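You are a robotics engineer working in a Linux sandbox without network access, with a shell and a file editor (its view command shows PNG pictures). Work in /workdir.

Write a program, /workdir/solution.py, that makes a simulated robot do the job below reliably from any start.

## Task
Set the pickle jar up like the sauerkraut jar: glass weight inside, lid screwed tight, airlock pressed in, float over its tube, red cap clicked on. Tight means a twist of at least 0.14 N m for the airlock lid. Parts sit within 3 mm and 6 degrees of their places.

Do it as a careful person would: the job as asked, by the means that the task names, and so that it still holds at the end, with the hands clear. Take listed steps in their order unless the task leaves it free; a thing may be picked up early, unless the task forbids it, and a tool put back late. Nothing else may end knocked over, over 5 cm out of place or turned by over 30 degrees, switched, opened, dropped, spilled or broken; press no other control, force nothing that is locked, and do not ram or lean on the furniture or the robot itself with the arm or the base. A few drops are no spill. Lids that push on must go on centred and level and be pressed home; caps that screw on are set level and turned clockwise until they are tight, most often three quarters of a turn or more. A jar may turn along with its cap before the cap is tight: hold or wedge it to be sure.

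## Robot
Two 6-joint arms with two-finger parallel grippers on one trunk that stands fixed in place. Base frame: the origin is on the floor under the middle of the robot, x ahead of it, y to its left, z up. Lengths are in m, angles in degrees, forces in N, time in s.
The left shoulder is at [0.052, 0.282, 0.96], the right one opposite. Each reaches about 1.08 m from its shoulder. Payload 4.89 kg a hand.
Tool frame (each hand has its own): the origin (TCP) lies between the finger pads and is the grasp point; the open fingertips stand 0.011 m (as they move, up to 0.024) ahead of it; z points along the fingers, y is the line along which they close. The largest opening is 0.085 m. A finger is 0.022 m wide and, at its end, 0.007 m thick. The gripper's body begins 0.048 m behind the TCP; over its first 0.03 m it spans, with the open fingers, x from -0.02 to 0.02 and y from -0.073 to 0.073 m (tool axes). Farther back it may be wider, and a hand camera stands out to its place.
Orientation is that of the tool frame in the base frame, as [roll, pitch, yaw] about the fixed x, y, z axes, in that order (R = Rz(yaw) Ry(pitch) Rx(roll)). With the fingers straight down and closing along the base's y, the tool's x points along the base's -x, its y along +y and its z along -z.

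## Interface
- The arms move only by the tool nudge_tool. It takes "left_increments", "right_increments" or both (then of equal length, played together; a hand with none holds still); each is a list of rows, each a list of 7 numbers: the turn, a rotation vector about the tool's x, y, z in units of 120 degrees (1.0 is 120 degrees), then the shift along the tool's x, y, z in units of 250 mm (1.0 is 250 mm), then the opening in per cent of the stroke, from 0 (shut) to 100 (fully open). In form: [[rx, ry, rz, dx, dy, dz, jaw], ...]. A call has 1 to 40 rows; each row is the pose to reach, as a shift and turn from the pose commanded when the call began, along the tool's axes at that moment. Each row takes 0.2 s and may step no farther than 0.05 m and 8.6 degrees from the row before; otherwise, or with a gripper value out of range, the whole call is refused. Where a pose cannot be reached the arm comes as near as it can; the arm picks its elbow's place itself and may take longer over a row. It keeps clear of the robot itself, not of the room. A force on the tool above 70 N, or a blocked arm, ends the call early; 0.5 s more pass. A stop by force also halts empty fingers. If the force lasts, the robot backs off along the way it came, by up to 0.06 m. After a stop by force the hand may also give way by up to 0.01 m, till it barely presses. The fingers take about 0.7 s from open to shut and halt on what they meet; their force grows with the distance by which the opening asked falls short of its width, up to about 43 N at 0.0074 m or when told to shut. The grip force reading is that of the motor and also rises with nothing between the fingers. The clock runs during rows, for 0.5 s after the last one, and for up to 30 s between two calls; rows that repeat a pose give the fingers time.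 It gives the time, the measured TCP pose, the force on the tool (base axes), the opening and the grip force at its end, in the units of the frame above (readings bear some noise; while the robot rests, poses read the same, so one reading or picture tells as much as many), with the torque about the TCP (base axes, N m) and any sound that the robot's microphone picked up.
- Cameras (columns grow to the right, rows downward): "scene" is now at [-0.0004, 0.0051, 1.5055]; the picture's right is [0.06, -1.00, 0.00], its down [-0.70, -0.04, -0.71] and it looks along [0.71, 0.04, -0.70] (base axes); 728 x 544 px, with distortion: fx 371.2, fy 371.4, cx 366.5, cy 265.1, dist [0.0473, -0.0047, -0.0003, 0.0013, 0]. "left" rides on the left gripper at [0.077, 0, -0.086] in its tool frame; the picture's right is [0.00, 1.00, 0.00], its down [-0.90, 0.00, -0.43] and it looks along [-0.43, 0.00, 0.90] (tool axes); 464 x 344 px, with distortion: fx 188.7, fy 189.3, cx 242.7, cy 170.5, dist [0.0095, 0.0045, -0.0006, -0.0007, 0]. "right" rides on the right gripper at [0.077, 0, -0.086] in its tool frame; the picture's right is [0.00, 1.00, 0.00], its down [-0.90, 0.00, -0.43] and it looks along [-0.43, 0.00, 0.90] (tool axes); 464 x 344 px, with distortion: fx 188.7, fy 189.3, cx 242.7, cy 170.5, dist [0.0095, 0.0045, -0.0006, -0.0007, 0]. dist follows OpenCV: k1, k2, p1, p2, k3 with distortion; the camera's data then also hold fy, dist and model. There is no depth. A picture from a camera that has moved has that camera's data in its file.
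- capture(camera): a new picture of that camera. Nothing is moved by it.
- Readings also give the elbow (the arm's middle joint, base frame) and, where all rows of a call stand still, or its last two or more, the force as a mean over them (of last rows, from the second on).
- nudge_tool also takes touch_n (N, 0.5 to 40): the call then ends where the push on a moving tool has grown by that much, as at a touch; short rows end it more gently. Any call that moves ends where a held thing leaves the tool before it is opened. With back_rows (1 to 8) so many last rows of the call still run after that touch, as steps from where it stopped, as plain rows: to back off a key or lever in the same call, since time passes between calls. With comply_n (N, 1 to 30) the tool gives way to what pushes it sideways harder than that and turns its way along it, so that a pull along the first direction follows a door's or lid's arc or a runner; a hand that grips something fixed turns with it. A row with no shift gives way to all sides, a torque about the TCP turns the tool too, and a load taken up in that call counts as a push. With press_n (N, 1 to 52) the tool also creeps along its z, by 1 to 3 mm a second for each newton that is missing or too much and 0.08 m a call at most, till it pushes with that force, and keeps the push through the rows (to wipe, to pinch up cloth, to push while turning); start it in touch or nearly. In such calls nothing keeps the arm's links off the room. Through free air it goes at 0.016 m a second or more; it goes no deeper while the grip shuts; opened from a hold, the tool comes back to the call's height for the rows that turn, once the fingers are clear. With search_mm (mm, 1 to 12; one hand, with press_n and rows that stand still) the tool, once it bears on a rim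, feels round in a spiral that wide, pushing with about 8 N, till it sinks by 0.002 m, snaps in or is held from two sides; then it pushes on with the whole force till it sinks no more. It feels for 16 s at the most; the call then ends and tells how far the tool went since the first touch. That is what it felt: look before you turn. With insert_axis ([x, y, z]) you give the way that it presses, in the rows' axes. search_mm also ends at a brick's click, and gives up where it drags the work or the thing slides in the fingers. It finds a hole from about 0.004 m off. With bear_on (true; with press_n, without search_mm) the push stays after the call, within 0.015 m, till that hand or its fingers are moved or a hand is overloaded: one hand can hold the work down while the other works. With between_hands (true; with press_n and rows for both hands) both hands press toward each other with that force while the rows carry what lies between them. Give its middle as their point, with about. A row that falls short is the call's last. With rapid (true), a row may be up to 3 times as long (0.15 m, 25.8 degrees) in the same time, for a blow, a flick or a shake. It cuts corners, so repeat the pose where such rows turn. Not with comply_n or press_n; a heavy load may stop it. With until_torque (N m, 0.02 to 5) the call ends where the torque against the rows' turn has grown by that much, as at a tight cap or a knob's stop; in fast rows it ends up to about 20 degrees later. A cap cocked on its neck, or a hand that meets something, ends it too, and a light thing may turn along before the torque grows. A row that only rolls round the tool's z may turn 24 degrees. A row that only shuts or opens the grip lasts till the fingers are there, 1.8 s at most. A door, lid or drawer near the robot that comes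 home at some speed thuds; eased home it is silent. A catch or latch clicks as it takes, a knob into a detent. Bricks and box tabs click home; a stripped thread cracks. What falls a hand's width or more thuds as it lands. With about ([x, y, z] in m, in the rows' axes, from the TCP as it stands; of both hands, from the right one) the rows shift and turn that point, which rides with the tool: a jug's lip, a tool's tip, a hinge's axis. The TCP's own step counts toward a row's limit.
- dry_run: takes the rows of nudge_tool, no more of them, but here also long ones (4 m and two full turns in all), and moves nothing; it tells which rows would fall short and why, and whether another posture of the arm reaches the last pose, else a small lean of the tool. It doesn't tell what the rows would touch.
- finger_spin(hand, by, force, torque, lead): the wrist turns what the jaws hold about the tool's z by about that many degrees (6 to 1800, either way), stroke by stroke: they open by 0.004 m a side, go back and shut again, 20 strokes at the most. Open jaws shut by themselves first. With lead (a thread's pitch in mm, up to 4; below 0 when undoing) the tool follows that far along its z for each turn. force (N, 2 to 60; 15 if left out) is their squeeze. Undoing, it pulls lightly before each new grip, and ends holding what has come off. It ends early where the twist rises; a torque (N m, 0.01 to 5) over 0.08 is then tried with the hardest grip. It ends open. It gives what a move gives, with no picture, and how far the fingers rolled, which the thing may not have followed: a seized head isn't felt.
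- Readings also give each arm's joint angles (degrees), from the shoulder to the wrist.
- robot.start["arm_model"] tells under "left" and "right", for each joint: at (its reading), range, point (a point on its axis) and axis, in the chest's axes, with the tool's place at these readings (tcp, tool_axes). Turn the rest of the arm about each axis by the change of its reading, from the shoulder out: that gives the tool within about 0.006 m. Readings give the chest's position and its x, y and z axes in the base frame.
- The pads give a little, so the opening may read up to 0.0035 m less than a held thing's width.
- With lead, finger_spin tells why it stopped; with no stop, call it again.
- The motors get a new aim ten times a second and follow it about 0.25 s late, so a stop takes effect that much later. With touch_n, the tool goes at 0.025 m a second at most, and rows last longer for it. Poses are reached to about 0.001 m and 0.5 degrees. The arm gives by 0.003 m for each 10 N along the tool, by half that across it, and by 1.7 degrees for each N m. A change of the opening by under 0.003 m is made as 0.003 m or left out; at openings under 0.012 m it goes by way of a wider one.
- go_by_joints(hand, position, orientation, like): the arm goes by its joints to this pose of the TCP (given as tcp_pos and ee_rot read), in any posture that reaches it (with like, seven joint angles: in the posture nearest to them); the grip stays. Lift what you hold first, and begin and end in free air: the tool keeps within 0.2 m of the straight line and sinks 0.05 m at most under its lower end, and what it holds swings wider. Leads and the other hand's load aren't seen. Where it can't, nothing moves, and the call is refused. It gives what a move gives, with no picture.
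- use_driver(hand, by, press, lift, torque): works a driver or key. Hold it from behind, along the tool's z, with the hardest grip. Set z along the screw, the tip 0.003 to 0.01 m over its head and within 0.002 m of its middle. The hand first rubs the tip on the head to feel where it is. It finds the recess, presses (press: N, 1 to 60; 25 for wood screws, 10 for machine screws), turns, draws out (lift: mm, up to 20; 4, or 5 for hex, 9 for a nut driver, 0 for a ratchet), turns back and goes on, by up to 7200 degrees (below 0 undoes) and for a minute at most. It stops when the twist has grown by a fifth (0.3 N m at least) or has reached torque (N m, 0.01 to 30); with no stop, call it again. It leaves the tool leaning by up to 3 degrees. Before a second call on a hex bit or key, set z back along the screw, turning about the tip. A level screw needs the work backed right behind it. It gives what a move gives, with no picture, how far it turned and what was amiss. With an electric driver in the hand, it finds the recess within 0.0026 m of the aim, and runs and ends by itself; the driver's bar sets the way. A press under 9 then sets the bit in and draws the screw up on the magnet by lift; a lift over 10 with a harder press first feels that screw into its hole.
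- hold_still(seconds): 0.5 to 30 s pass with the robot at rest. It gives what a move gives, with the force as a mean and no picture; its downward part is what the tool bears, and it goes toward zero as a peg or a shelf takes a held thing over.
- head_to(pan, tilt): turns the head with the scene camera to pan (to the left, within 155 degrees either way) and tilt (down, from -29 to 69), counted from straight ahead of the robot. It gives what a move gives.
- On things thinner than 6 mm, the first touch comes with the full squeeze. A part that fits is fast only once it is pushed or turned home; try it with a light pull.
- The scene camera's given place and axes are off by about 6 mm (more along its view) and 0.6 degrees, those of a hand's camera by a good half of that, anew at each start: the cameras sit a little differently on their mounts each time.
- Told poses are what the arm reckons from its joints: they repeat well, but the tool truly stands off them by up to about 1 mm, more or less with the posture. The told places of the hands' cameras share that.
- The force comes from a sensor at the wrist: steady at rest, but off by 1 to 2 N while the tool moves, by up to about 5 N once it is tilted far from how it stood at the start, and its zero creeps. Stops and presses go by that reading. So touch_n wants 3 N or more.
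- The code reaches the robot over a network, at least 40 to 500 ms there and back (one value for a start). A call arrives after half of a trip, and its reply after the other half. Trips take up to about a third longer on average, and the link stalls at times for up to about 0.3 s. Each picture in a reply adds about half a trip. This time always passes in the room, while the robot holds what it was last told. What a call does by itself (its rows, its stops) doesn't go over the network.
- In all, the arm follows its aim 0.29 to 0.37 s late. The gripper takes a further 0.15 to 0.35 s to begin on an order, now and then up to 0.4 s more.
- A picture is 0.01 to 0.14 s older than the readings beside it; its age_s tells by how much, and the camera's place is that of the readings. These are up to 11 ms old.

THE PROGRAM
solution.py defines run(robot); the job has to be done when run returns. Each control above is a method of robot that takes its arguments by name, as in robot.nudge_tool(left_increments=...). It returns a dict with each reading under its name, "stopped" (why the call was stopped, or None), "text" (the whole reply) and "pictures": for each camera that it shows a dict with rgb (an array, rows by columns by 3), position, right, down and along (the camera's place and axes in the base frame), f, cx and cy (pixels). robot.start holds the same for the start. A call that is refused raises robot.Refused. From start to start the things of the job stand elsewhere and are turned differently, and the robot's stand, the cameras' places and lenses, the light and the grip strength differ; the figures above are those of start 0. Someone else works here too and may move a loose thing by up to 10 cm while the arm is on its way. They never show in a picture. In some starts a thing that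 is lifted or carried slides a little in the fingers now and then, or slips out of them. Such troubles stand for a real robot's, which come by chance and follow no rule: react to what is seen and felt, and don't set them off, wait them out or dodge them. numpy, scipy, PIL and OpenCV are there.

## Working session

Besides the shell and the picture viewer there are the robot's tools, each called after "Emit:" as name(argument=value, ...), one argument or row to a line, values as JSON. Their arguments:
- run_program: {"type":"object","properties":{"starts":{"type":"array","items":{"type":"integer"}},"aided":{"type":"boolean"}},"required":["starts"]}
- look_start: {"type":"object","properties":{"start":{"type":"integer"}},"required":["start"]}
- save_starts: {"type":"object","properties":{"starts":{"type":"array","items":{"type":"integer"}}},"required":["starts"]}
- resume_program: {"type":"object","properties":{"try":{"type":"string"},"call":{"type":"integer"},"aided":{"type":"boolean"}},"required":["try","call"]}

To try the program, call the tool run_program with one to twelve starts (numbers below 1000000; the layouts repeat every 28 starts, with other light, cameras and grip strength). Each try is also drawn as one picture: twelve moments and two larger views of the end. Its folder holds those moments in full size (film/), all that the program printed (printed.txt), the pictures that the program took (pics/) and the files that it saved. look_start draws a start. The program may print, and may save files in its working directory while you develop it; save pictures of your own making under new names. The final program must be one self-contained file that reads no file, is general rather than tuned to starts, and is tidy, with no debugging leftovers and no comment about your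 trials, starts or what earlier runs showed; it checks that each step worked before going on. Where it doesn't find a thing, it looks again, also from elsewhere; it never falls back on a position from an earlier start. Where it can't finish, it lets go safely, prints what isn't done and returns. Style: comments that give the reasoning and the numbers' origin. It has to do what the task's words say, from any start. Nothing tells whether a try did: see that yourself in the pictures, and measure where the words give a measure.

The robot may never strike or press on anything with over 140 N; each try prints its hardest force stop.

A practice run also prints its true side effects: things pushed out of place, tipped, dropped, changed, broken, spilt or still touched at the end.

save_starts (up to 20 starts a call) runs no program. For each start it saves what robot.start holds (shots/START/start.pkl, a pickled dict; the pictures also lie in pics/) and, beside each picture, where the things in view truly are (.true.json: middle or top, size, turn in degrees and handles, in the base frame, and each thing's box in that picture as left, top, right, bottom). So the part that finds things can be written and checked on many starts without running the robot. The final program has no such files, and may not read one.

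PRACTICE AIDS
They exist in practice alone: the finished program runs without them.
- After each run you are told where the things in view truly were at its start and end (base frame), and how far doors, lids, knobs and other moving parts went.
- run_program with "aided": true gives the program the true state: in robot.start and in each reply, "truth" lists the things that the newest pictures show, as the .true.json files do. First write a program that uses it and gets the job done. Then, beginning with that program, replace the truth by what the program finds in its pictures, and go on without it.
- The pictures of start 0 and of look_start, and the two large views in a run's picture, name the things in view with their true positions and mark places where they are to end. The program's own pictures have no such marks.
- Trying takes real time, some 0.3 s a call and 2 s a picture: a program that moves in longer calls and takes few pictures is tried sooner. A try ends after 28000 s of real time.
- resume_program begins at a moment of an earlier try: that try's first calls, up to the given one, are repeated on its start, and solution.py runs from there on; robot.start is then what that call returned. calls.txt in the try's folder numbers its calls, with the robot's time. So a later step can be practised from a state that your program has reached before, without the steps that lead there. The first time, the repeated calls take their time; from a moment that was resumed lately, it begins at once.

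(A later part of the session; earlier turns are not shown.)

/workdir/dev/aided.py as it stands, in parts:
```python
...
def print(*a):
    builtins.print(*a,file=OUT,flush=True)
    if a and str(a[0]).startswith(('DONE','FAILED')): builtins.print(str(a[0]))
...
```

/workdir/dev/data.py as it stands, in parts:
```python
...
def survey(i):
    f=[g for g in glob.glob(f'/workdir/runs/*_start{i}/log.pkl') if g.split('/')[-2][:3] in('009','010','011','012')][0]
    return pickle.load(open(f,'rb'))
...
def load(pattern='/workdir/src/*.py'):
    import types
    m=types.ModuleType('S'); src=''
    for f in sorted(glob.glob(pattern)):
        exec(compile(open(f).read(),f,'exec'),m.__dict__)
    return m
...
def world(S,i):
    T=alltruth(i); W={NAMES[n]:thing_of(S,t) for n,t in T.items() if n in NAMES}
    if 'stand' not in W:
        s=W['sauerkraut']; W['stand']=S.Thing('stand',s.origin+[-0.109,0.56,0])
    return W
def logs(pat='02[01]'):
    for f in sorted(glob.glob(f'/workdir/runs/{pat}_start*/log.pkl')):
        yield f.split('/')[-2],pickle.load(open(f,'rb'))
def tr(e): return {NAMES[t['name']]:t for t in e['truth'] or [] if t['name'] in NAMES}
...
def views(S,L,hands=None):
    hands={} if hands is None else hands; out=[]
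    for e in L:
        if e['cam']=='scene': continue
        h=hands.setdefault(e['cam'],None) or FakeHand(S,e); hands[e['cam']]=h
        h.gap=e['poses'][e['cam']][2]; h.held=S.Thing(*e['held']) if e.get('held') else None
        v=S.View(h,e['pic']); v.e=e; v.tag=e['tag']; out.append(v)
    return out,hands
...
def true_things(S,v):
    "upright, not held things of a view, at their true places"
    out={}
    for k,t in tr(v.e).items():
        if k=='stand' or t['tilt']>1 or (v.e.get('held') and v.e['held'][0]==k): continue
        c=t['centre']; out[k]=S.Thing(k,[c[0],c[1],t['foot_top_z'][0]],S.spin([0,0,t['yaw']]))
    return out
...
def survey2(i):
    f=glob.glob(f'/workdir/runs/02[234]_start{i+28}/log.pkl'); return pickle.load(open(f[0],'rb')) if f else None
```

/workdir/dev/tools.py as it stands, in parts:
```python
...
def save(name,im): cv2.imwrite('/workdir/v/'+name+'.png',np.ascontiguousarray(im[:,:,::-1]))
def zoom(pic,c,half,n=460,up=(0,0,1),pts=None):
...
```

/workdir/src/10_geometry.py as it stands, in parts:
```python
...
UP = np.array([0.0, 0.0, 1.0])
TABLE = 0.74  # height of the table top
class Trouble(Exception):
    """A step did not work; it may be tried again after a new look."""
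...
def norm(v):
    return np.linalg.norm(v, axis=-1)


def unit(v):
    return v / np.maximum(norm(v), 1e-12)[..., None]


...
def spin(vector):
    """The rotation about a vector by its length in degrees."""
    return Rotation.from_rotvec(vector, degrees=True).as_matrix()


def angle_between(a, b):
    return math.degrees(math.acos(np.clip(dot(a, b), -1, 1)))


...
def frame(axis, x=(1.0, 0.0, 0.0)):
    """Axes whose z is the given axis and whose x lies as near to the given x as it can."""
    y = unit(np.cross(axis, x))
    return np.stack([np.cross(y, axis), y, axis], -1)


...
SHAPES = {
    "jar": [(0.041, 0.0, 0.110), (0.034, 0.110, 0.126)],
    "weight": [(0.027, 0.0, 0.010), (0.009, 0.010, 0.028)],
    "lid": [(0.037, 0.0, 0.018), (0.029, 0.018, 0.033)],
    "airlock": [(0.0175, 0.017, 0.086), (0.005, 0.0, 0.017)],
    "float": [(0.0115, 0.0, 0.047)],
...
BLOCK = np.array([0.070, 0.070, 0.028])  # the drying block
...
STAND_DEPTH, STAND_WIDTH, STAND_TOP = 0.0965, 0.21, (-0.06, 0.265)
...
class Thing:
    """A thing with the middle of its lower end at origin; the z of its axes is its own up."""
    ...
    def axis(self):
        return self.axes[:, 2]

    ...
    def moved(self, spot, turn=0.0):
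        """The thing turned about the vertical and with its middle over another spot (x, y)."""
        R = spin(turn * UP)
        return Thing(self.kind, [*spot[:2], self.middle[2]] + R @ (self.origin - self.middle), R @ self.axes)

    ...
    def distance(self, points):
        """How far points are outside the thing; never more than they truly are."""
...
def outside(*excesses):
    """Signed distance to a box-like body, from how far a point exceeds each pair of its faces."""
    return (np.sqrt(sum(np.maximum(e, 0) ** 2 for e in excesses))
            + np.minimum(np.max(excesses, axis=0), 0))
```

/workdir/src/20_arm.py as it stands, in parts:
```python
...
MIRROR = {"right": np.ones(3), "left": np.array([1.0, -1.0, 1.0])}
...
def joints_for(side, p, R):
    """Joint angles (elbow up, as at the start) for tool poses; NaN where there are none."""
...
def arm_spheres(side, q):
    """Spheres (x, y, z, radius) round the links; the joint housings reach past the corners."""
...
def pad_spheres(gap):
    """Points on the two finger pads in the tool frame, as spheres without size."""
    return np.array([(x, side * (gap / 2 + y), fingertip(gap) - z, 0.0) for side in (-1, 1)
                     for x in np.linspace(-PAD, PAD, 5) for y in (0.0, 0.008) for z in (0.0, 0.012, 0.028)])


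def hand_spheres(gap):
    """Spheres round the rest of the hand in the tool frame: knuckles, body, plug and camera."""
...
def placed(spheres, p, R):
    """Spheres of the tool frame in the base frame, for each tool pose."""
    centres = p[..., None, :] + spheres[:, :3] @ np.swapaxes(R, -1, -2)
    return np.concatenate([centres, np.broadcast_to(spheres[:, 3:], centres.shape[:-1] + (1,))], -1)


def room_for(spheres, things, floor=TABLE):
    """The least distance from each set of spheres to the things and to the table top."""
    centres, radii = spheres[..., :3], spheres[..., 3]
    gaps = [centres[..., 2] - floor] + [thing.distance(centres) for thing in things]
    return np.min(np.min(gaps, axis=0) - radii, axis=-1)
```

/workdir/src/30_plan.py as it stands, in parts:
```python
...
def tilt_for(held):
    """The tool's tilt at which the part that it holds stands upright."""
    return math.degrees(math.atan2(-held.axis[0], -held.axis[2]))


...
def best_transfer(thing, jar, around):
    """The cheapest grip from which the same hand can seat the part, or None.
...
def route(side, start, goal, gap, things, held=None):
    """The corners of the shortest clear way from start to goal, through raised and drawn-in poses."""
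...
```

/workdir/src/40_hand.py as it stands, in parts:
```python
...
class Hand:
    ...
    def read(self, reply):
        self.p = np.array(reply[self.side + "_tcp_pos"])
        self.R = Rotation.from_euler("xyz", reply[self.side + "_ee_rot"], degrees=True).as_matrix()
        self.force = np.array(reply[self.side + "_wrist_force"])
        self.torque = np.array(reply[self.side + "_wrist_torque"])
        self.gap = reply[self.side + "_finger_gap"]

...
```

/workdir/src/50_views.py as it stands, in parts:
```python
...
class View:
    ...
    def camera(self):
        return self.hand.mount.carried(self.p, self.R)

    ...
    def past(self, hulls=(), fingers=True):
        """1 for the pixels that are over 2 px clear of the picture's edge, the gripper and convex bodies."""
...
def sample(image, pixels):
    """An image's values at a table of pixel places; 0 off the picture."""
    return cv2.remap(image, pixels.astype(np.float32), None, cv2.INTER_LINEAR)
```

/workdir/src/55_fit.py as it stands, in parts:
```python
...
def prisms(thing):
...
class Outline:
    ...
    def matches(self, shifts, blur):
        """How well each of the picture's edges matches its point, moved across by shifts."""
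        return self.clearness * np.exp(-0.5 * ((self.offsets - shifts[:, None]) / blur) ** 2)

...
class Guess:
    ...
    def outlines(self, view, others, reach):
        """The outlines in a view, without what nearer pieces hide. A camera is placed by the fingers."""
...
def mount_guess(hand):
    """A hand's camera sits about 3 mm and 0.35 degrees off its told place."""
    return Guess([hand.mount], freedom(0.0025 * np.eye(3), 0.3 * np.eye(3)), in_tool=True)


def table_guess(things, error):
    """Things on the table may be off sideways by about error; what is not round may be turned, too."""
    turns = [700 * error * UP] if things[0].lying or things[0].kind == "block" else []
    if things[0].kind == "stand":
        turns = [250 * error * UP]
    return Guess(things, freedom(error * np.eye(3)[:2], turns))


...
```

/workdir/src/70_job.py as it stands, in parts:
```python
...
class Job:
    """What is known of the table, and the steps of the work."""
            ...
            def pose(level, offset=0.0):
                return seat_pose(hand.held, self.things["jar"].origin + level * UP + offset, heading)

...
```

```bash
cd /workdir && cat > src/60_find.py <<'EOF'
# ---------------------------------------------------------------- finding things by colour

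def ramp(values, none, full):
    return np.clip((values - none) / (full - none), 0, 1)


def colours_of(rgb):
    """How far each pixel has each colour, from 0 to 1.

    Colour is taken as log red/green and log green/blue, which shadows hardly change, and as
    light, the log of green. The table serves as the white balance: it is the warmest large
    thing in view, and lies at (0.24, 0.35, 0). Measured so, the block lies at (0.30, 0.18, -0.7),
    the weight at (-0.03, 0.21, -0.1), pickles at (-0.02, 0.38, -0.4), the float at (0.53, 0.52),
    the cap at (0.91, 0.10) and airlock and lid at (0.04, 0.04). Gloss moves all towards white.
    """
    warmth = rgb[..., 0] - rgb[..., 2]
    warmth = warmth / max(np.percentile(warmth, 90), 1)
    red, green, blue = np.moveaxis(np.log(rgb + 8), -1, 0)
    table = warmth >= min(0.8, warmth.max())
    a, b = (x - np.clip(np.median(x[table]) - usual, -0.1, 0.1) for x, usual in ((red - green, 0.24), (green - blue, 0.35)))
    light = green - np.median(green[table])
    hue, saturation = np.degrees(np.arctan2(b, a)), np.hypot(a, b) + 1e-6
    wood = ramp(warmth, 0.4, 0.6)  # floor and shelves have less than half the table's warmth
    colours = {
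        "wood": wood,
        "other": 1 - wood,
        "red": ramp(hue, 25, 17) * ramp(hue, -20, -10) * ramp(saturation, 0.12, 0.25),
        "orange": ramp(hue, 18, 26) * ramp(hue, 62, 54) * ramp(saturation, 0.52, 0.66),
        "olive": ramp(hue, 62, 76) * ramp(hue, 125, 110) * ramp(b, 0.18, 0.28),
        "teal": ramp(hue, 66, 86) * ramp(saturation, 0.04, 0.09) * ramp(b, 0.34, 0.26),
        "white": ramp(saturation, 0.20, 0.10) * ramp(light, -0.7, -0.2),
        "grey": ramp(np.log(saturation), math.log(0.4), math.log(0.08)) * ramp(light, -0.7, -0.35),
        "brown": ramp(hue, 48, 38) * ramp(hue, 10, 18) * ramp(saturation, 0.62, 0.52) * ramp(light, 0.1, -0.3),
    }
    return {name: share.astype(np.float32) for name, share in colours.items()}


# The colour that each thing shows at some heights over its lowest point.
COLOURS = {
    "stand": [("other", 0.0), ("white", 0.002)],
    "sauerkraut": [("olive", 0.05), ("white", 0.13), ("red", 0.212)],
    "jar": [("olive", 0.02), ("olive", 0.055), ("olive", 0.09)],
    "lid": [("white", 0.016)],
    "cap": [("red", 0.010)],
    "weight": [("teal", 0.007)],
    "float": [("orange", 0.006), ("orange", 0.017), ("orange", 0.04)],
    "block": [("brown", 0.026)],
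    "airlock": [("grey", 0.0175)],
}


def poses_on_table(kind):
    """For each way in which a thing can rest on the table, its headings, with its middle over the origin."""
    if kind != "airlock":
        headings = {"block": range(0, 90, 10), "stand": range(0, 360, 5)}.get(kind, [0])
        yield [Thing(kind, TABLE * UP, spin(heading * UP)) for heading in headings]
    if kind in ("airlock", "float"):
        lying = Thing(kind, (TABLE + SHAPES[kind][0][0]) * UP, frame(np.array([1.0, 0, 0]), UP))
        yield [lying.moved((0, 0), heading) for heading in range(0, 360, 10)]


def end_for_end(thing):
    """A lying part turned half round about the middle of its body."""
    _, low, high = SHAPES[thing.kind][0]
    return Thing(thing.kind, thing.origin + (low + high) * thing.axis, spin(180 * UP) @ thing.axes)


def section(thing, points):
    """How far level points are outside a thing's level section."""
    x, y, z = np.moveaxis((points - thing.origin) @ thing.axes, -1, 0)
    if thing.kind == "stand" and z.mean() > 0.001:  # of its plate, a strip 40 mm wide lies in the light
        return outside(abs(x + STAND_DEPTH - 0.02) - 0.02, abs(y) - STAND_WIDTH)
    if thing.kind in ("block", "stand"):
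        half = BLOCK[:2] / 2 if thing.kind == "block" else (STAND_DEPTH, STAND_WIDTH)
        return outside(abs(x) - half[0], abs(y) - half[1])
    if thing.lying:
        return thing.distance(points)
    return np.hypot(x, y) - max([radius for radius, low, high in SHAPES[thing.kind] if low <= z.mean() <= high], default=-1)


def hull(thing):
    """Corners of a convex body round a thing."""
    corners = [piece.corners for piece in prisms(thing)]
    if thing.kind == "stand":
        top = np.array([(STAND_TOP[0], y, STAND_TOP[1]) for y in (-STAND_WIDTH, STAND_WIDTH)])
        corners.append(thing.origin + top @ thing.axes.T)
    return np.concatenate(corners)


class Map:
    """A square of the table as the views show it from above."""

    def __init__(self, views, centre, half, cell):
        self.views, self.cell = views, cell
        self.colours = [colours_of(view.rgb) for view in views]
        self.spots = self.grid(half) + [*centre[:2], TABLE]

    def grid(self, half):
        steps = np.arange(-round(half / self.cell), round(half / self.cell) + 1) * self.cell
        return np.stack(np.meshgrid(steps, steps, [0.0], indexing="ij"), -1)[:, :, 0]

    def layer(self, colour, level, things):
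        """At a height over each spot: the sum of the colour over the views, and how many views see there."""
        amount = seen = 0
        for view, colours in zip(self.views, self.colours):
            pixels = view.pixels(self.spots + level * UP)
            free = sample(view.past([hull(thing) for thing in things]), pixels)
            amount, seen = amount + free * sample(colours[colour], pixels), seen + free
        return amount, seen

    def table(self):
        """How far each spot is inside the table's edge: the hull of what two views or more see as wood."""
        amount, seen = self.layer("wood", 0.0, [])
        wood = cv2.morphologyEx((amount > 0.5 * seen + 0.6).astype(np.uint8), cv2.MORPH_OPEN, np.ones((7, 7)))
        if not wood.any():
            raise Trouble("the table can't be seen")
        top = cv2.fillConvexPoly(0 * wood, cv2.convexHull(cv2.findNonZero(wood)), 1)
        return self.cell * (cv2.distanceTransform(top, cv2.DIST_L2, 5) - cv2.distanceTransform(1 - top, cv2.DIST_L2, 5))

    def scores(self, pose, layers):
        """For the pose over each spot: how much more of its colour lies within it than round it."""
        around, parts = self.grid(0.26 if pose.kind == "stand" else 0.06), []
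        for level, *images in layers:
            away = section(pose, around + (TABLE + level) * UP)
            if away.min() < 0:
                means = []
                for mask in (away < -0.001, (away > 0.003) & (away < 0.012)):
                    amount, seen = (cv2.filter2D(image, -1, mask / mask.sum(), borderType=cv2.BORDER_CONSTANT) for image in images)
                    means.append(amount / (seen + 0.2))  # what is hardly seen counts less
                parts.append(means[0] - means[1])
        return np.mean(parts, 0)

    def candidates(self, kind, things, allowed):
        """The likeliest poses of a thing by its colour, each with its score."""
        layers, found = [(level, *self.layer(colour, level, things)) for colour, level in COLOURS[kind]], []
        for poses in poses_on_table(kind):
            scores = [self.scores(pose, layers) for pose in poses]
            best, score = np.argmax(scores, 0), np.max(scores, 0) * allowed
            for _ in range(3):
                at = np.unravel_index(np.argmax(score), score.shape)
                thing = poses[best[at]].moved(self.spots[at])
                found += [(score[at], option) for option in ([thing, end_for_end(thing)] if thing.lying else [thing])]
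                score[norm(self.spots - self.spots[at]) < 0.03] = 0
        least = 0.5 * max(score for score, _ in found)
        return [(score, thing) for score, thing in found if score > least]
EOF
cat > dev/t_find.py <<'EOF'
import sys,time; sys.path.insert(0,'/workdir/dev')
from data import *
from multiprocessing import Pool
cv2.setNumThreads(1)
S=load(); KS=sys.argv[1].split(',') if len(sys.argv)>1 else list(S.COLOURS)
def one(i):
    V,H=views(S,survey2(i) if i<28 else survey(i-28)); W=world(S,i%28); t=time.time(); out=[]
    S.fit(V,[S.mount_guess(h) for h in H.values()])
    M=S.Map(V,(0.8,0.2),0.6,0.004); tab=M.table(); found=[]
    reach=np.min([S.norm((M.spots-S.ARM_BASE*m)[...,:2]) for m in S.MIRROR.values()],0)
    for k in S.COLOURS:
        if k in KS:
          for n,(s,th) in enumerate(M.candidates(k,found,(tab>-0.03)&(reach<(1.08 if k in S.SEATS else 1.2)))):
                g=S.table_guess([th],0.004); S.fit(V,[g],found)
                e=S.norm((th.middle-W[k].middle)[:2]); a=S.angle_between(th.axis,W[k].axis) if k not in('stand','block') else S.angle_between(th.axes[:,0],W[k].axes[:,0])
                if k=='block': a=abs((a+45)%90-45)
                out.append((i,k,n,s,g.support,g.seen,e*1e3,a))
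        found.append(W[k])
    return out
if __name__=='__main__':
    N=56 if len(sys.argv)>2 else 28
    R=sum(Pool(2).map(one,range(N)),[]); pickle.dump(R,open('/tmp/R.pkl','wb'))
    for k in KS:
        r=np.array([x[:1]+x[2:] for x in R if x[1]==k],float); ok=(r[:,5]<(25 if k=='stand' else 10))&(r[:,6]<20); m=0.5*r[:,2]+r[:,3]
        T=np.array([r[ok&(r[:,0]==i)][np.argmax(m[ok&(r[:,0]==i)])] for i in range(N) if (ok&(r[:,0]==i)).any()]); F=r[~ok] if (~ok).any() else r*0
        print('%-10s'%k,len(T),'true: score %.2f..%.2f sup %.2f..%.2f merit>=%.2f err %.1f/%.1f ang %.1f'%(T[:,2].min(),np.median(T[:,2]),T[:,3].min(),np.median(T[:,3]),(T[:,2:4]@[.5,1]).min(),np.median(T[:,5]),T[:,5].max(),T[:,6].max()),'| false: score %.2f sup %.2f merit %.2f'%(F[:,2].max(),F[:,3].max(),(F[:,2:4]@[.5,1]).max()))
        mg=[]
        for i in range(N):
            I=r[:,0]==i; q=r[I]; b=np.argmax(m[I])
            if not ok[I][b]: print('    wrong',i,q[b,1:].round(2),'true',T[T[:,0]==i][:,1:].round(2))
            elif (~ok[I]).any(): mg.append(m[I][b]-m[I][~ok[I]].max())
        print('    margins',np.sort(mg)[:8].round(2))
EOF
time python3 dev/t_find.py sauerkraut,jar,lid,cap,weight,float,block,airlock 2
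```

```text
sauerkraut 51 true: score 0.14..0.46 sup 0.43..0.55 merit>=0.55 err 1.8/8.8 ang 0.0 | false: score 0.29 sup 0.39 merit 0.50
    wrong 36 [  1.     0.18   0.37 385.58 542.82   0.  ] true []
    wrong 39 [  1.     0.17   0.28 715.9  370.41   0.  ] true []
    wrong 46 [  2.     0.13   0.32 316.34 476.01   0.  ] true []
    wrong 49 [  2.     0.15   0.17 176.18  33.97   0.  ] true []
    wrong 50 [  0.     0.18   0.33 585.19 303.37   0.  ] true []
    margins [0.14 0.16 0.16 0.19 0.21 0.21 0.27 0.29]
jar        56 true: score 0.40..0.48 sup 0.35..0.43 merit>=0.58 err 1.3/3.2 ang 0.0 | false: score 0.33 sup 0.43 merit 0.55
    margins [0.11 0.12 0.21 0.24 0.24 0.27 0.27 0.27]
lid        56 true: score 0.73..0.84 sup 0.51..0.71 merit>=0.90 err 1.3/4.0 ang 0.0 | false: score 0.52 sup 0.37 merit 0.57
    margins [0.53 0.6  0.63]
cap        56 true: score 0.72..0.90 sup 0.50..0.72 merit>=0.91 err 1.4/4.0 ang 0.0 | false: score 0.67 sup 0.36 merit 0.69
    margins [0.35 0.44 0.51 0.51 0.52 0.58 0.6  0.61]
weight     56 true: score 0.41..0.81 sup 0.39..0.56 merit>=0.69 err 1.5/4.7 ang 0.0 | false: score 0.35 sup 0.11 merit 0.29
    margins [0.41]
float      56 true: score 0.38..0.52 sup 0.44..0.64 merit>=0.68 err 1.3/3.7 ang 0.0 | false: score 0.63 sup 0.52 merit 0.73
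    margins [0.08 0.1  0.16 0.16 0.19 0.2  0.2  0.22]
block      52 true: score 0.38..0.47 sup 0.28..0.64 merit>=0.52 err 1.4/8.2 ang 15.9 | false: score 0.55 sup 0.47 merit 0.68
    wrong 2 [  1.     0.35   0.29 203.77 551.58   0.95] true []
    wrong 8 [  0.     0.33   0.31 429.84  30.88   3.64] true []
    wrong 22 [  0.     0.44   0.23 352.2   11.52  38.61] true []
    wrong 36 [  0.     0.45   0.36 283.    17.74   1.07] true []
    margins [0.12 0.13 0.16 0.17 0.18 0.19 0.2  0.24]
airlock    54 true: score 0.24..0.56 sup 0.27..0.39 merit>=0.39 err 1.4/7.7 ang 4.3 | false: score 0.73 sup 0.49 merit 0.79
    wrong 16 [  2.     0.48   0.4  294.88 756.68  55.1 ] true [[  0.     0.59   0.33 593.71   1.4    0.87]]
    wrong 25 [  0.     0.53   0.36 682.75   3.23  86.44] true []
    wrong 36 [  4.     0.44   0.46  73.46 686.5  115.73] true [[  2.     0.46   0.38 438.42   1.18   1.25]]
    wrong 46 [  1.     0.29   0.28 469.7   11.31   1.22] true [[  4.     0.24   0.27 448.69   5.36   4.33]]
    wrong 53 [  0.     0.53   0.39 418.98   1.38  87.19] true []
    wrong 54 [  0.     0.63   0.48  96.25 776.56  35.52] true [[  2.     0.54   0.45 437.96   2.25   0.39]]
    margins [0.01 0.02 0.02 0.02 0.02 0.03 0.03 0.03]
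real	3m30.383s
user	6m49.048s
sys	0m2.579s
```

```bash
cd /workdir && cat > /tmp/a.py <<'EOF'
import sys,warnings; sys.path.insert(0,'/workdir/dev'); warnings.simplefilter('ignore')
from data import *
S=load(); ims=[]
for i,k in ((2,'block'),(8,'block'),(22,'block'),(20,'block'),(13,'block'),(18,'airlock')):
    V,H=views(S,survey2(i)); W=world(S,i)
    for v in V: ims.append(zoom(v.lens,W[k].middle,0.085,170,up=(1,0,0)))
    M=S.Map(V,W[k].middle,0.085,0.001); col,lev=S.COLOURS[k][0]; keys=list(S.COLOURS); a,s=M.layer(col,lev,[W[q] for q in keys[:keys.index(k)]])
    ims.append(np.repeat((a/(s+.2)*255).astype(np.uint8)[::-1,::-1,None],3,2))
save('a',grid(ims,7))
R=pickle.load(open('/tmp/R.pkl','rb'))
for x in R:
    if x[1]=='block' and x[0] in(2,8,22,20,13): print(x[0],np.array(x[2:]).round(2))
EOF
python3 /tmp/a.py
```

```text
2 [  0.     0.35   0.12 396.92 349.65  19.85]
2 [  1.     0.35   0.29 203.77 551.58   0.95]
2 [  2.     0.35   0.26 406.26  14.16  36.16]
8 [  0.     0.33   0.31 429.84  30.88   3.64]
8 [  1.     0.28   0.25 415.42  69.14   2.85]
8 [  2.     0.27   0.24 219.93 512.83   0.62]
13 [  0.     0.46   0.34 375.69  14.3    4.38]
13 [  1.     0.39   0.56 356.02   0.89   0.7 ]
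13 [  2.     0.39   0.18 446.35 204.59   0.43]
20 [  0.     0.51   0.5  327.56   0.49   1.12]
20 [  1.     0.37   0.29 290.02  20.82   1.5 ]
20 [  2.     0.26   0.15 385.07  33.27  41.95]
22 [  0.     0.44   0.23 352.2   11.52  38.61]
22 [  1.     0.41   0.17 451.99 132.44  34.49]
22 [  2.     0.37   0.18 347.81 351.68  17.63]
```

View /workdir/v/a.png

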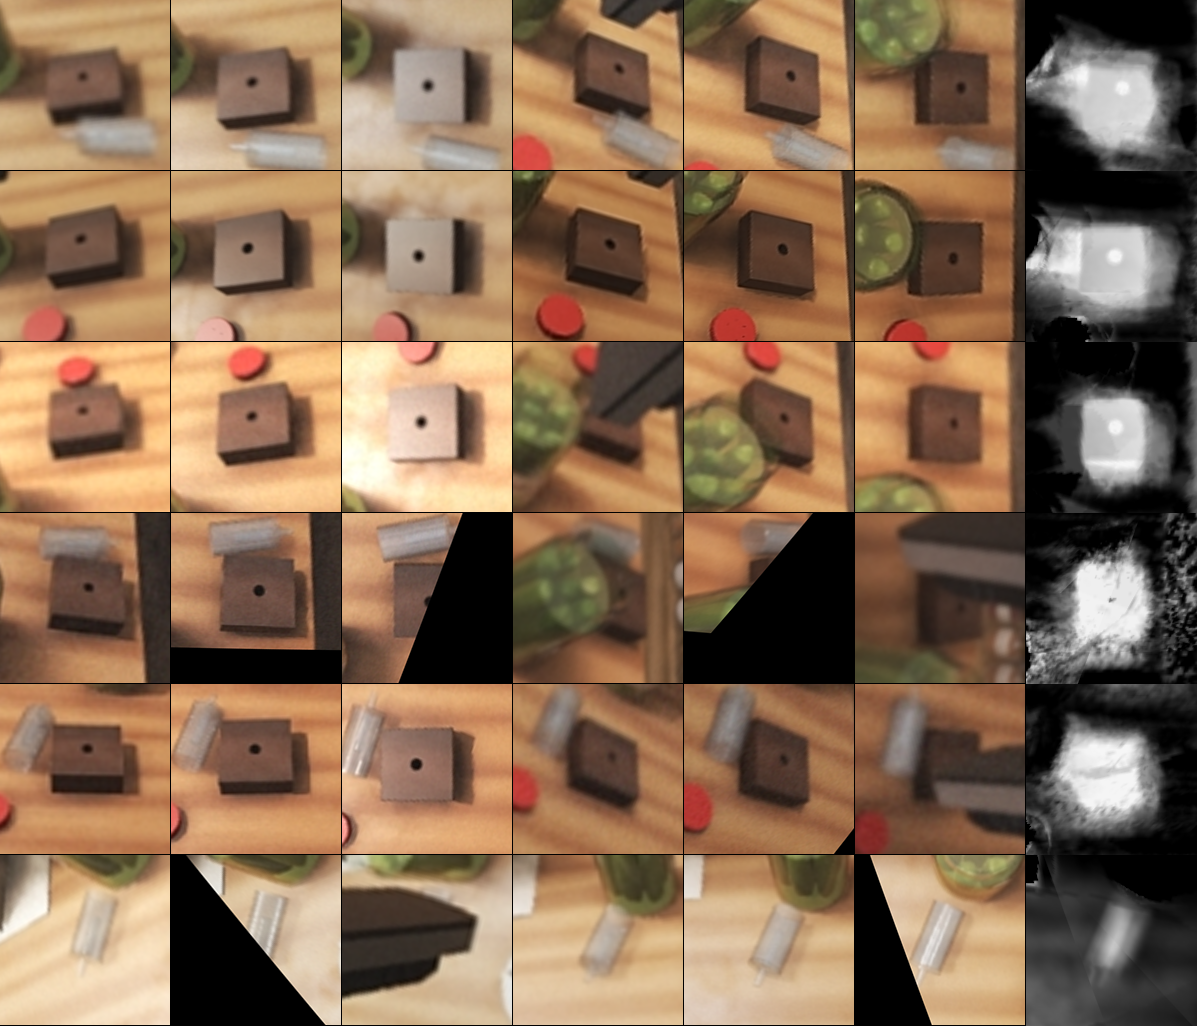

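```bash
cd /workdir && python3 - <<'EOF'
s=open('src/60_find.py').read()
s=s.replace('"brown": ramp(hue, 48, 38)','"brown": ramp(hue, 44, 35)')
s=s.replace('''                found += [(score[at], option) for option in ([thing, end_for_end(thing)] if thing.lying else [thing])]
''','''                turns = (0, 30, 60) if kind == "block" else (0,)  # its shadow blurs the block's heading
                found += [(score[at], thing.moved(thing.middle, turn)) for turn in turns]
''')
open('src/60_find.py','w').write(s)
s=open('dev/t_find.py').read()
s=s.replace("(reach<(1.08 if k in S.SEATS else 1.2))","(reach<(1.08 if k in S.SEATS else 1.2))&(S.norm(M.spots-W['jar'].origin)<(0.5 if len(found)>2 else 9))")
s=s.replace("                g=S.table_guess([th],0.004); S.fit(V,[g],found)\n","""                if k=='block': S.fit(V,[S.table_guess([th],0.008)],found)
                if k=='airlock' and th.axis@W[k].axis<0: th=S.end_for_end(th)
                g=S.table_guess([th],0.004); S.fit(V,[g],found)
""")
open('dev/t_find.py','w').write(s)
EOF
time python3 dev/t_find.py block,airlock 2
cat > dev/t_stem.py <<'EOF'
import sys,time; sys.path.insert(0,'/workdir/dev')
from data import *
S=load()
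def tests(V,th,others):
    "evidence for th against the flipped"
    out=[]
    for t in (th,S.end_for_end(th)):
        g=S.table_guess([t],0.001); S.fit(V,[g],others)
        e=np.zeros(4); col=0
        for v in V:
            O=g.outlines(v,others,4)
            e+=[o.weights@o.matches(np.zeros(len(o.weights)),0.8).max(1) for o in O]
            c=S.colours_of(v.rgb)['grey']; side=S.unit(np.cross(t.axis,t.origin-v.camera.origin))
            P=t.origin+np.linspace(0.002,0.014,7)[:,None]*t.axis
            px=v.pixels(np.array([P,P+0.008*side,P-0.008*side])); q=S.sample(c,px); f=S.sample(v.past([S.hull(o) for o in others]),px).min(0)
            col+=((q[0]-q[1:].max(0))*f).mean()
        out.append([g.support,*e,col])
    return np.array(out[0])-out[1]
A=[];B=[]
for i in range(28):
    if i==25: continue
    V,H=views(S,survey2(i)); W=world(S,i); S.fit(V,[S.mount_guess(h) for h in H.values()]); th=W.pop('airlock'); S.fit(V,[S.table_guess([th],0.002)],W.values())
    A.append(tests(V,th,list(W.values())))
for name,L in logs():
    V,H=views(S,L)
    for h in H.values():
        E=[v for v in V if v.hand is h and not v.e['held']]
        if len(E)>1: S.fit(E[:4],[S.mount_guess(h)])
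    for v in V:
        if v.tag=='at airlock' and 'airlock' in tr(v.e):
            th=S.Thing('airlock',*v.e['things']['airlock']).moved(tr(v.e)['airlock']['centre']); O=list(true_things(S,v).values()); S.fit([v],[S.table_guess([th],0.002)],O)
            B.append(tests([v],th,O))
for A in (np.array(A),np.array(B)):
    print(len(A),'support, outer, inner, stem, tube, colour'); print(np.sort(A,0)[:4].round(2)); print(np.median(A,0).round(2))
pickle.dump((A,B),open('/tmp/stem.pkl','wb'))
EOF
time python3 dev/t_stem.py
```

```text
block      56 true: score 0.41..0.58 sup 0.46..0.64 merit>=0.75 err 1.4/3.4 ang 1.6 | false: score 0.67 sup 0.54 merit 0.72
    margins [0.08 0.15 0.17 0.17 0.17 0.21 0.21 0.24]
airlock    54 true: score 0.24..0.56 sup 0.27..0.39 merit>=0.39 err 1.4/7.7 ang 4.3 | false: score 0.59 sup 0.42 merit 0.68
    wrong 16 [  1.     0.48   0.4  294.88 756.68  55.1 ] true [[  0.     0.59   0.33 593.71   1.4    0.87]]
    wrong 25 [  0.     0.53   0.36 682.75   3.23  86.44] true []
    wrong 46 [  0.     0.29   0.28 469.7   11.31   1.22] true [[  2.     0.24   0.27 448.69   5.36   4.33]]
    wrong 53 [  0.     0.53   0.39 418.98   1.38  87.19] true []
    margins [0.08 0.1  0.11 0.12 0.12 0.13 0.14 0.14]
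27 support, outer, inner, stem, tube, colour
[[ 0.02 -3.45 -2.48  0.58 -1.68 -0.07]
 [ 0.03 -2.66 -1.15  1.83 -0.4   0.09]
 [ 0.03 -1.9   0.04  3.42 -0.32  0.3 ]
 [ 0.03 -1.63  0.88  3.69  1.66  0.35]]
[0.05 0.36 4.21 9.61 6.9  0.87]
34 support, outer, inner, stem, tube, colour
[[ 0.01 -4.27 -1.45 -1.29 -4.5   0.14]
 [ 0.03 -3.54 -1.23  0.43 -4.45  0.27]
 [ 0.04 -2.44 -1.15  0.77 -1.    0.29]
 [ 0.04 -2.21  1.24  2.88 -0.14  0.3 ]]
[ 0.08 -0.83  5.94  8.09  3.76  0.48]
real	1m57.689s
user	3m44.589s
sys	0m2.072s

real	0m56.341s
user	1m10.412s
sys	0m0.909s
```

```bash
cd /workdir && grep -h SLID runs/021_*/out.txt | head; grep -h -B3 -A6 "left the tool" runs/021_start17/out.txt | cut -c1-260; cat > /tmp/a.py <<'EOF'
import sys,warnings; sys.path.insert(0,'/workdir/dev'); warnings.simplefilter('ignore')
from data import *
S=load()
for st,k in ((9,'float'),(10,'weight')):
    L=pickle.load(open(f'runs/021_start{st}/log.pkl','rb')); e=[e for e in L if e['tag']=='trouble'][0]
    T={q:S.Thing(q,*v) for q,v in e['things'].items()}
    J=S.Job.__new__(S.Job); J.things=T
    g=S.best_transfer(T[k],T['jar'],J.around(k)); print(st,g.side,g.p,g.cost,S.tilt_for(g.held),'jar',T['jar'].origin)
    p,R,gap=e['poses'][g.side]; things=J.around()[g.side]
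    tool=np.concatenate([S.pad_spheres(g.opening),S.hand_spheres(g.opening)])
    for name,(p,R) in (('start',(p,R)),('goal',(g.p+0.055*S.UP,g.R))):
        inward=S.unit((S.ARM_BASE*S.MIRROR[g.side]-p)*[1,1,0]); print(name,p)
        for rise in (0,0.04,0.09,0.15,0.22,0.3):
            s=''
            for pull in (0,0.07,0.16,0.28):
                q=S.joints_for(g.side,p+rise*S.UP+pull*inward,R); c=min(S.room_for(S.placed(tool,p+rise*S.UP+pull*inward,R),things),S.room_for(S.arm_spheres(g.side,q),things))
                s+=' | %s %.3f'%(q.round(0).astype(int) if not np.isnan(q).any() else 'nan',c)
            if name=='goal' or rise==0: print('  ',rise,s)
EOF
python3 /tmp/a.py
```

```text
   SLID airlock [-0.0015  0.0009 -0.0011] tilt -0
   [285] heard: snap
   press 32.1 True
grip float left tilt 24 w 0.023
   [324] stopped in row 7 (left hand): the held thing left the tool; the commanded pose is now the measured one
TROUBLE put_float the float left the fingers
   hand [0.8754 0.1318 0.8657] 0.0 [0.8799 0.1332 0.8051]
   now {'name': 'airlock float', 'centre': [0.928, 0.132, 0.751], 'size': [0.023, 0.023, 0.047], 'yaw': 131.0, 'tilt': 89, 'foot_top_z': [0.736, 0.767]}
FAILED SystemError("float is tilted {'name': 'airlock float', 'centre': [0.928, 0.132, 0.751], 'size': [0.023, 0.023, 0.047], 'yaw': 131.0, 'tilt': 89, 'foot_top_z': [0.736, 0.767]}")Traceback (most recent call last):
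  File "/tmp/a.py", line 5, in <module>
    L=pickle.load(open(f'runs/021_start{st}/log.pkl','rb')); e=[e for e in L if e['tag']=='trouble'][0]
                                                               ~~~~~~~~~~~~~~~~~~~~~~~~~~~~~~~~~~~~~^^^
IndexError: list index out of range
```

```bash
cd /workdir && sed -i "s/e=\[e for e in L if e\['tag'\]=='trouble'\]\[0\]/e=L[-1]; print(e['tag'],e['poses'])/" /tmp/a.py && python3 /tmp/a.py; cat runs/021_start10/out.txt | tail -5 | cut -c1-200
```

```text
over airlock {'right': (array([ 0.4208, -0.419 ,  1.1217]), array([[-1.    ,  0.    ,  0.0017],
       [ 0.    ,  1.    , -0.0035],
       [-0.0017, -0.0035, -1.    ]]), 0.0828), 'left': (array([0.6461, 0.0534, 0.954 ]), array([[-0.6053, -0.3395, -0.72  ],
       [-0.2203,  0.9406, -0.2583],
       [ 0.7649,  0.0022, -0.6441]]), 0.0345)}
9 left [ 0.7295 -0.0913  0.7999] 0.18135263958072328 12.0 jar [0.6377 0.0505 0.74  ]
start [0.6461 0.0534 0.954 ]
   0  | [12 55 39 49 66 22] 0.046 | [11 43 61 58 67 21] 0.052 | [ 8 30 81 65 69 19] 0.102 | [  2  16 102  70  73  15] 0.185
goal [ 0.7295 -0.0913  0.8549]
   0  | [ 25  51  61 119  80 -54] 0.038 | [ 24  42  78 127  80 -55] 0.027 | [ 22  32  96 134  80 -57] -0.013 | [ 19  19 117 142  80 -61] 0.050
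   0.04  | [ 25  49  58 115  80 -54] 0.039 | [ 24  40  76 122  80 -55] 0.060 | [ 22  29  94 129  80 -57] 0.000 | [ 19  15 115 135  80 -61] 0.066
   0.09  | [ 25  47  54 109  80 -54] 0.055 | [ 24  37  73 116  80 -55] 0.078 | [ 22  25  91 123  80 -57] 0.036 | [ 19  10 111 128  80 -61] 0.084
   0.15  | [ 25  46  48 101  80 -54] 0.066 | [ 24  35  67 109  80 -55] 0.115 | [ 22  22  86 115  80 -57] 0.096 | [ 19   6 106 119  80 -61] 0.124
   0.22  | [ 25  46  37  90  80 -54] 0.115 | [ 24  33  59  99  80 -55] 0.148 | [ 22  20  79 105  80 -57] 0.166 | [ 19   4  99 108  80 -61] 0.185
   0.3  | [ 25  53  12  72  80 -54] 0.188 | [ 24  34  46  87  80 -55] 0.210 | [ 22  19  68  94  80 -57] 0.238 | [ 19   2  88  96  80 -61] 0.243
scene {'right': (array([ 0.4196, -0.4198,  1.1204]), array([[-1.    , -0.    , -0.    ],
       [-0.    ,  1.    ,  0.0017],
       [ 0.    ,  0.0017, -1.    ]]), 0.0853), 'left': (array([0.4196, 0.4201, 1.1196]), array([[-1.    ,  0.    ,  0.0035],
       [ 0.    ,  1.    , -0.0017],
       [-0.0035, -0.0017, -1.    ]]), 0.0853)}
  File "solution.py", line 1032, in run
    h=[h for h in job.hands.values() if norm(h.p-PARK*MIRROR[h.side])>0.02][0]
      ~~~~~~~~~~~~~~~~~~~~~~~~~~~~~~~~~~~~~~~~~~~~~~~~~~~~~~~~~~~~~~~~~~~~~^^^
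IndexError: list index out of range
Traceback (most recent call last):
  File "/tmp/a.py", line 8, in <module>
    g=S.best_transfer(T[k],T['jar'],J.around(k)); print(st,g.side,g.p,g.cost,S.tilt_for(g.held),'jar',T['jar'].origin)
                      ~^^^
KeyError: 'weight'
```

```bash
cd /workdir && cat > /tmp/a.py <<'EOF'
import sys,warnings; sys.path.insert(0,'/workdir/dev'); warnings.simplefilter('ignore')
from data import *
S=load()
for st,k in ((9,'float'),(10,'weight')):
    L=pickle.load(open(f'runs/021_start{st}/log.pkl','rb')); e=L[-1]
    T={q:S.Thing(q,*v) for q,v in e['things'].items()} or world(S,st)
    if st==9: T['airlock']=S.Thing('airlock',T['jar'].origin+[0,0,0.129])
    J=S.Job.__new__(S.Job); J.things=T
    g=S.best_transfer(T[k],T['jar'],J.around(k)); print(st,g.side,g.p,g.cost,S.tilt_for(g.held),'jar',T['jar'].origin)
    p,R,gap=e['poses'][g.side]; things=J.around()[g.side]
    if st==9: p=p+[0,0,0.055-0.037]
    try: print([a for a,b in S.route(g.side,(p,R),(g.p+0.055*S.UP,g.R),g.opening,things)])
    except S.Trouble as x: print(x)
    tool=np.concatenate([S.pad_spheres(g.opening),S.hand_spheres(g.opening)])
    for name,(p,R) in (('start',(p,R)),('goal',(g.p+0.055*S.UP,g.R))):
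        inward=S.unit((S.ARM_BASE*S.MIRROR[g.side]-p)*[1,1,0]); print(name,p)
        for rise in (0,0.04,0.09,0.15,0.22,0.3):
            s=''
            for pull in (0,0.07,0.16,0.28):
                q=S.joints_for(g.side,p+rise*S.UP+pull*inward,R); c=min(S.room_for(S.placed(tool,p+rise*S.UP+pull*inward,R),things),S.room_for(S.arm_spheres(g.side,q),things))
                s+=' | %s %.3f'%(q.round(0).astype(int) if not np.isnan(q).any() else 'nan',c)
            if (name=='goal' and st==10) or rise==0: print('  ',rise,s)
EOF
python3 /tmp/a.py; grep -v turn runs/021_start9/out.txt | tail -8 | cut -c1-200
```

```text
9 right [ 0.7324 -0.0926  0.7999] 0.2622587630152274 -12.000000000000002 jar [0.6377 0.0505 0.74  ]
[array([ 0.6694, -0.1233,  1.0049]), array([ 0.7324, -0.0926,  0.8949]), array([ 0.7324, -0.0926,  0.8549])]
start [ 0.4208 -0.419   1.1397]
   0  | [-22 -22 108  86  90 -22] 0.237 | [-27 -33 113  81  90 -27] 0.230 | [-42 -48 118  69  90 -42] 0.214 | nan 0.377
goal [ 0.7324 -0.0926  0.8549]
   0  | [ 17  49  61  98  93 -13] 0.022 | [ 16  39  78 105  93 -14] -0.012 | [ 14  28  96 113  93 -16] 0.038 | [ 11  15 117 120  94 -18] 0.090
10 left [0.9606 0.2866 0.7791] 0.38886510628261917 12.000000000000002 jar [0.859 0.151 0.74 ]
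[array([0.9606, 0.2866, 0.8341])]
start [0.4196 0.4201 1.1196]
   0  | [-22 -22 111  89  90 -22] 0.237 | [-28 -33 117  83  90 -28] 0.229 | [-43 -50 121  71  90 -43] 0.213 | nan 0.356
goal [0.9606 0.2866 0.8341]
   0  | [  2  64  40 114  96  31] 0.025 | [  1  52  63 125  96  30] 0.038 | [  0  41  84 136  96  30] 0.036 | [ -2  29 107 146  96  28] 0.069
   0.04  | [  2  62  37 110  96  31] 0.025 | [  1  50  61 121  96  30] 0.041 | [  0  38  82 131  96  30] 0.076 | [ -2  25 105 141  96  28] 0.109
   0.09  | [  2  61  32 104  96  31] 0.025 | [  1  48  58 116  96  30] 0.046 | [  0  35  80 125  96  30] 0.092 | [ -2  21 103 134  96  28] 0.151
   0.15  | [ 2 61 23 95 96 31] 0.041 | [  1  46  52 108  96  30] 0.049 | [  0  32  75 118  96  30] 0.099 | [ -2  17  98 125  96  28] 0.205
   0.22  | nan 0.072 | [ 1 45 43 99 96 30] 0.054 | [  0  30  68 109  96  30] 0.120 | [ -2  14  91 115  96  28] 0.218
   0.3  | nan 0.121 | [ 1 48 26 84 96 30] 0.117 | [ 0 29 57 97 96 30] 0.129 | [ -2  12  82 104  96  28] 0.229
During handling of the above exception, another exception occurred:

Traceback (most recent call last):
  File "solution.py", line 1032, in run
    h=[h for h in job.hands.values() if norm(h.p-PARK*MIRROR[h.side])>0.02][0]
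      ~~~~~~~~~~~~~~~~~~~~~~~~~~~~~~~~~~~~~~~~~~~~~~~~~~~~~~~~~~~~~~~~~~~~~^^^
IndexError: list index out of range
```

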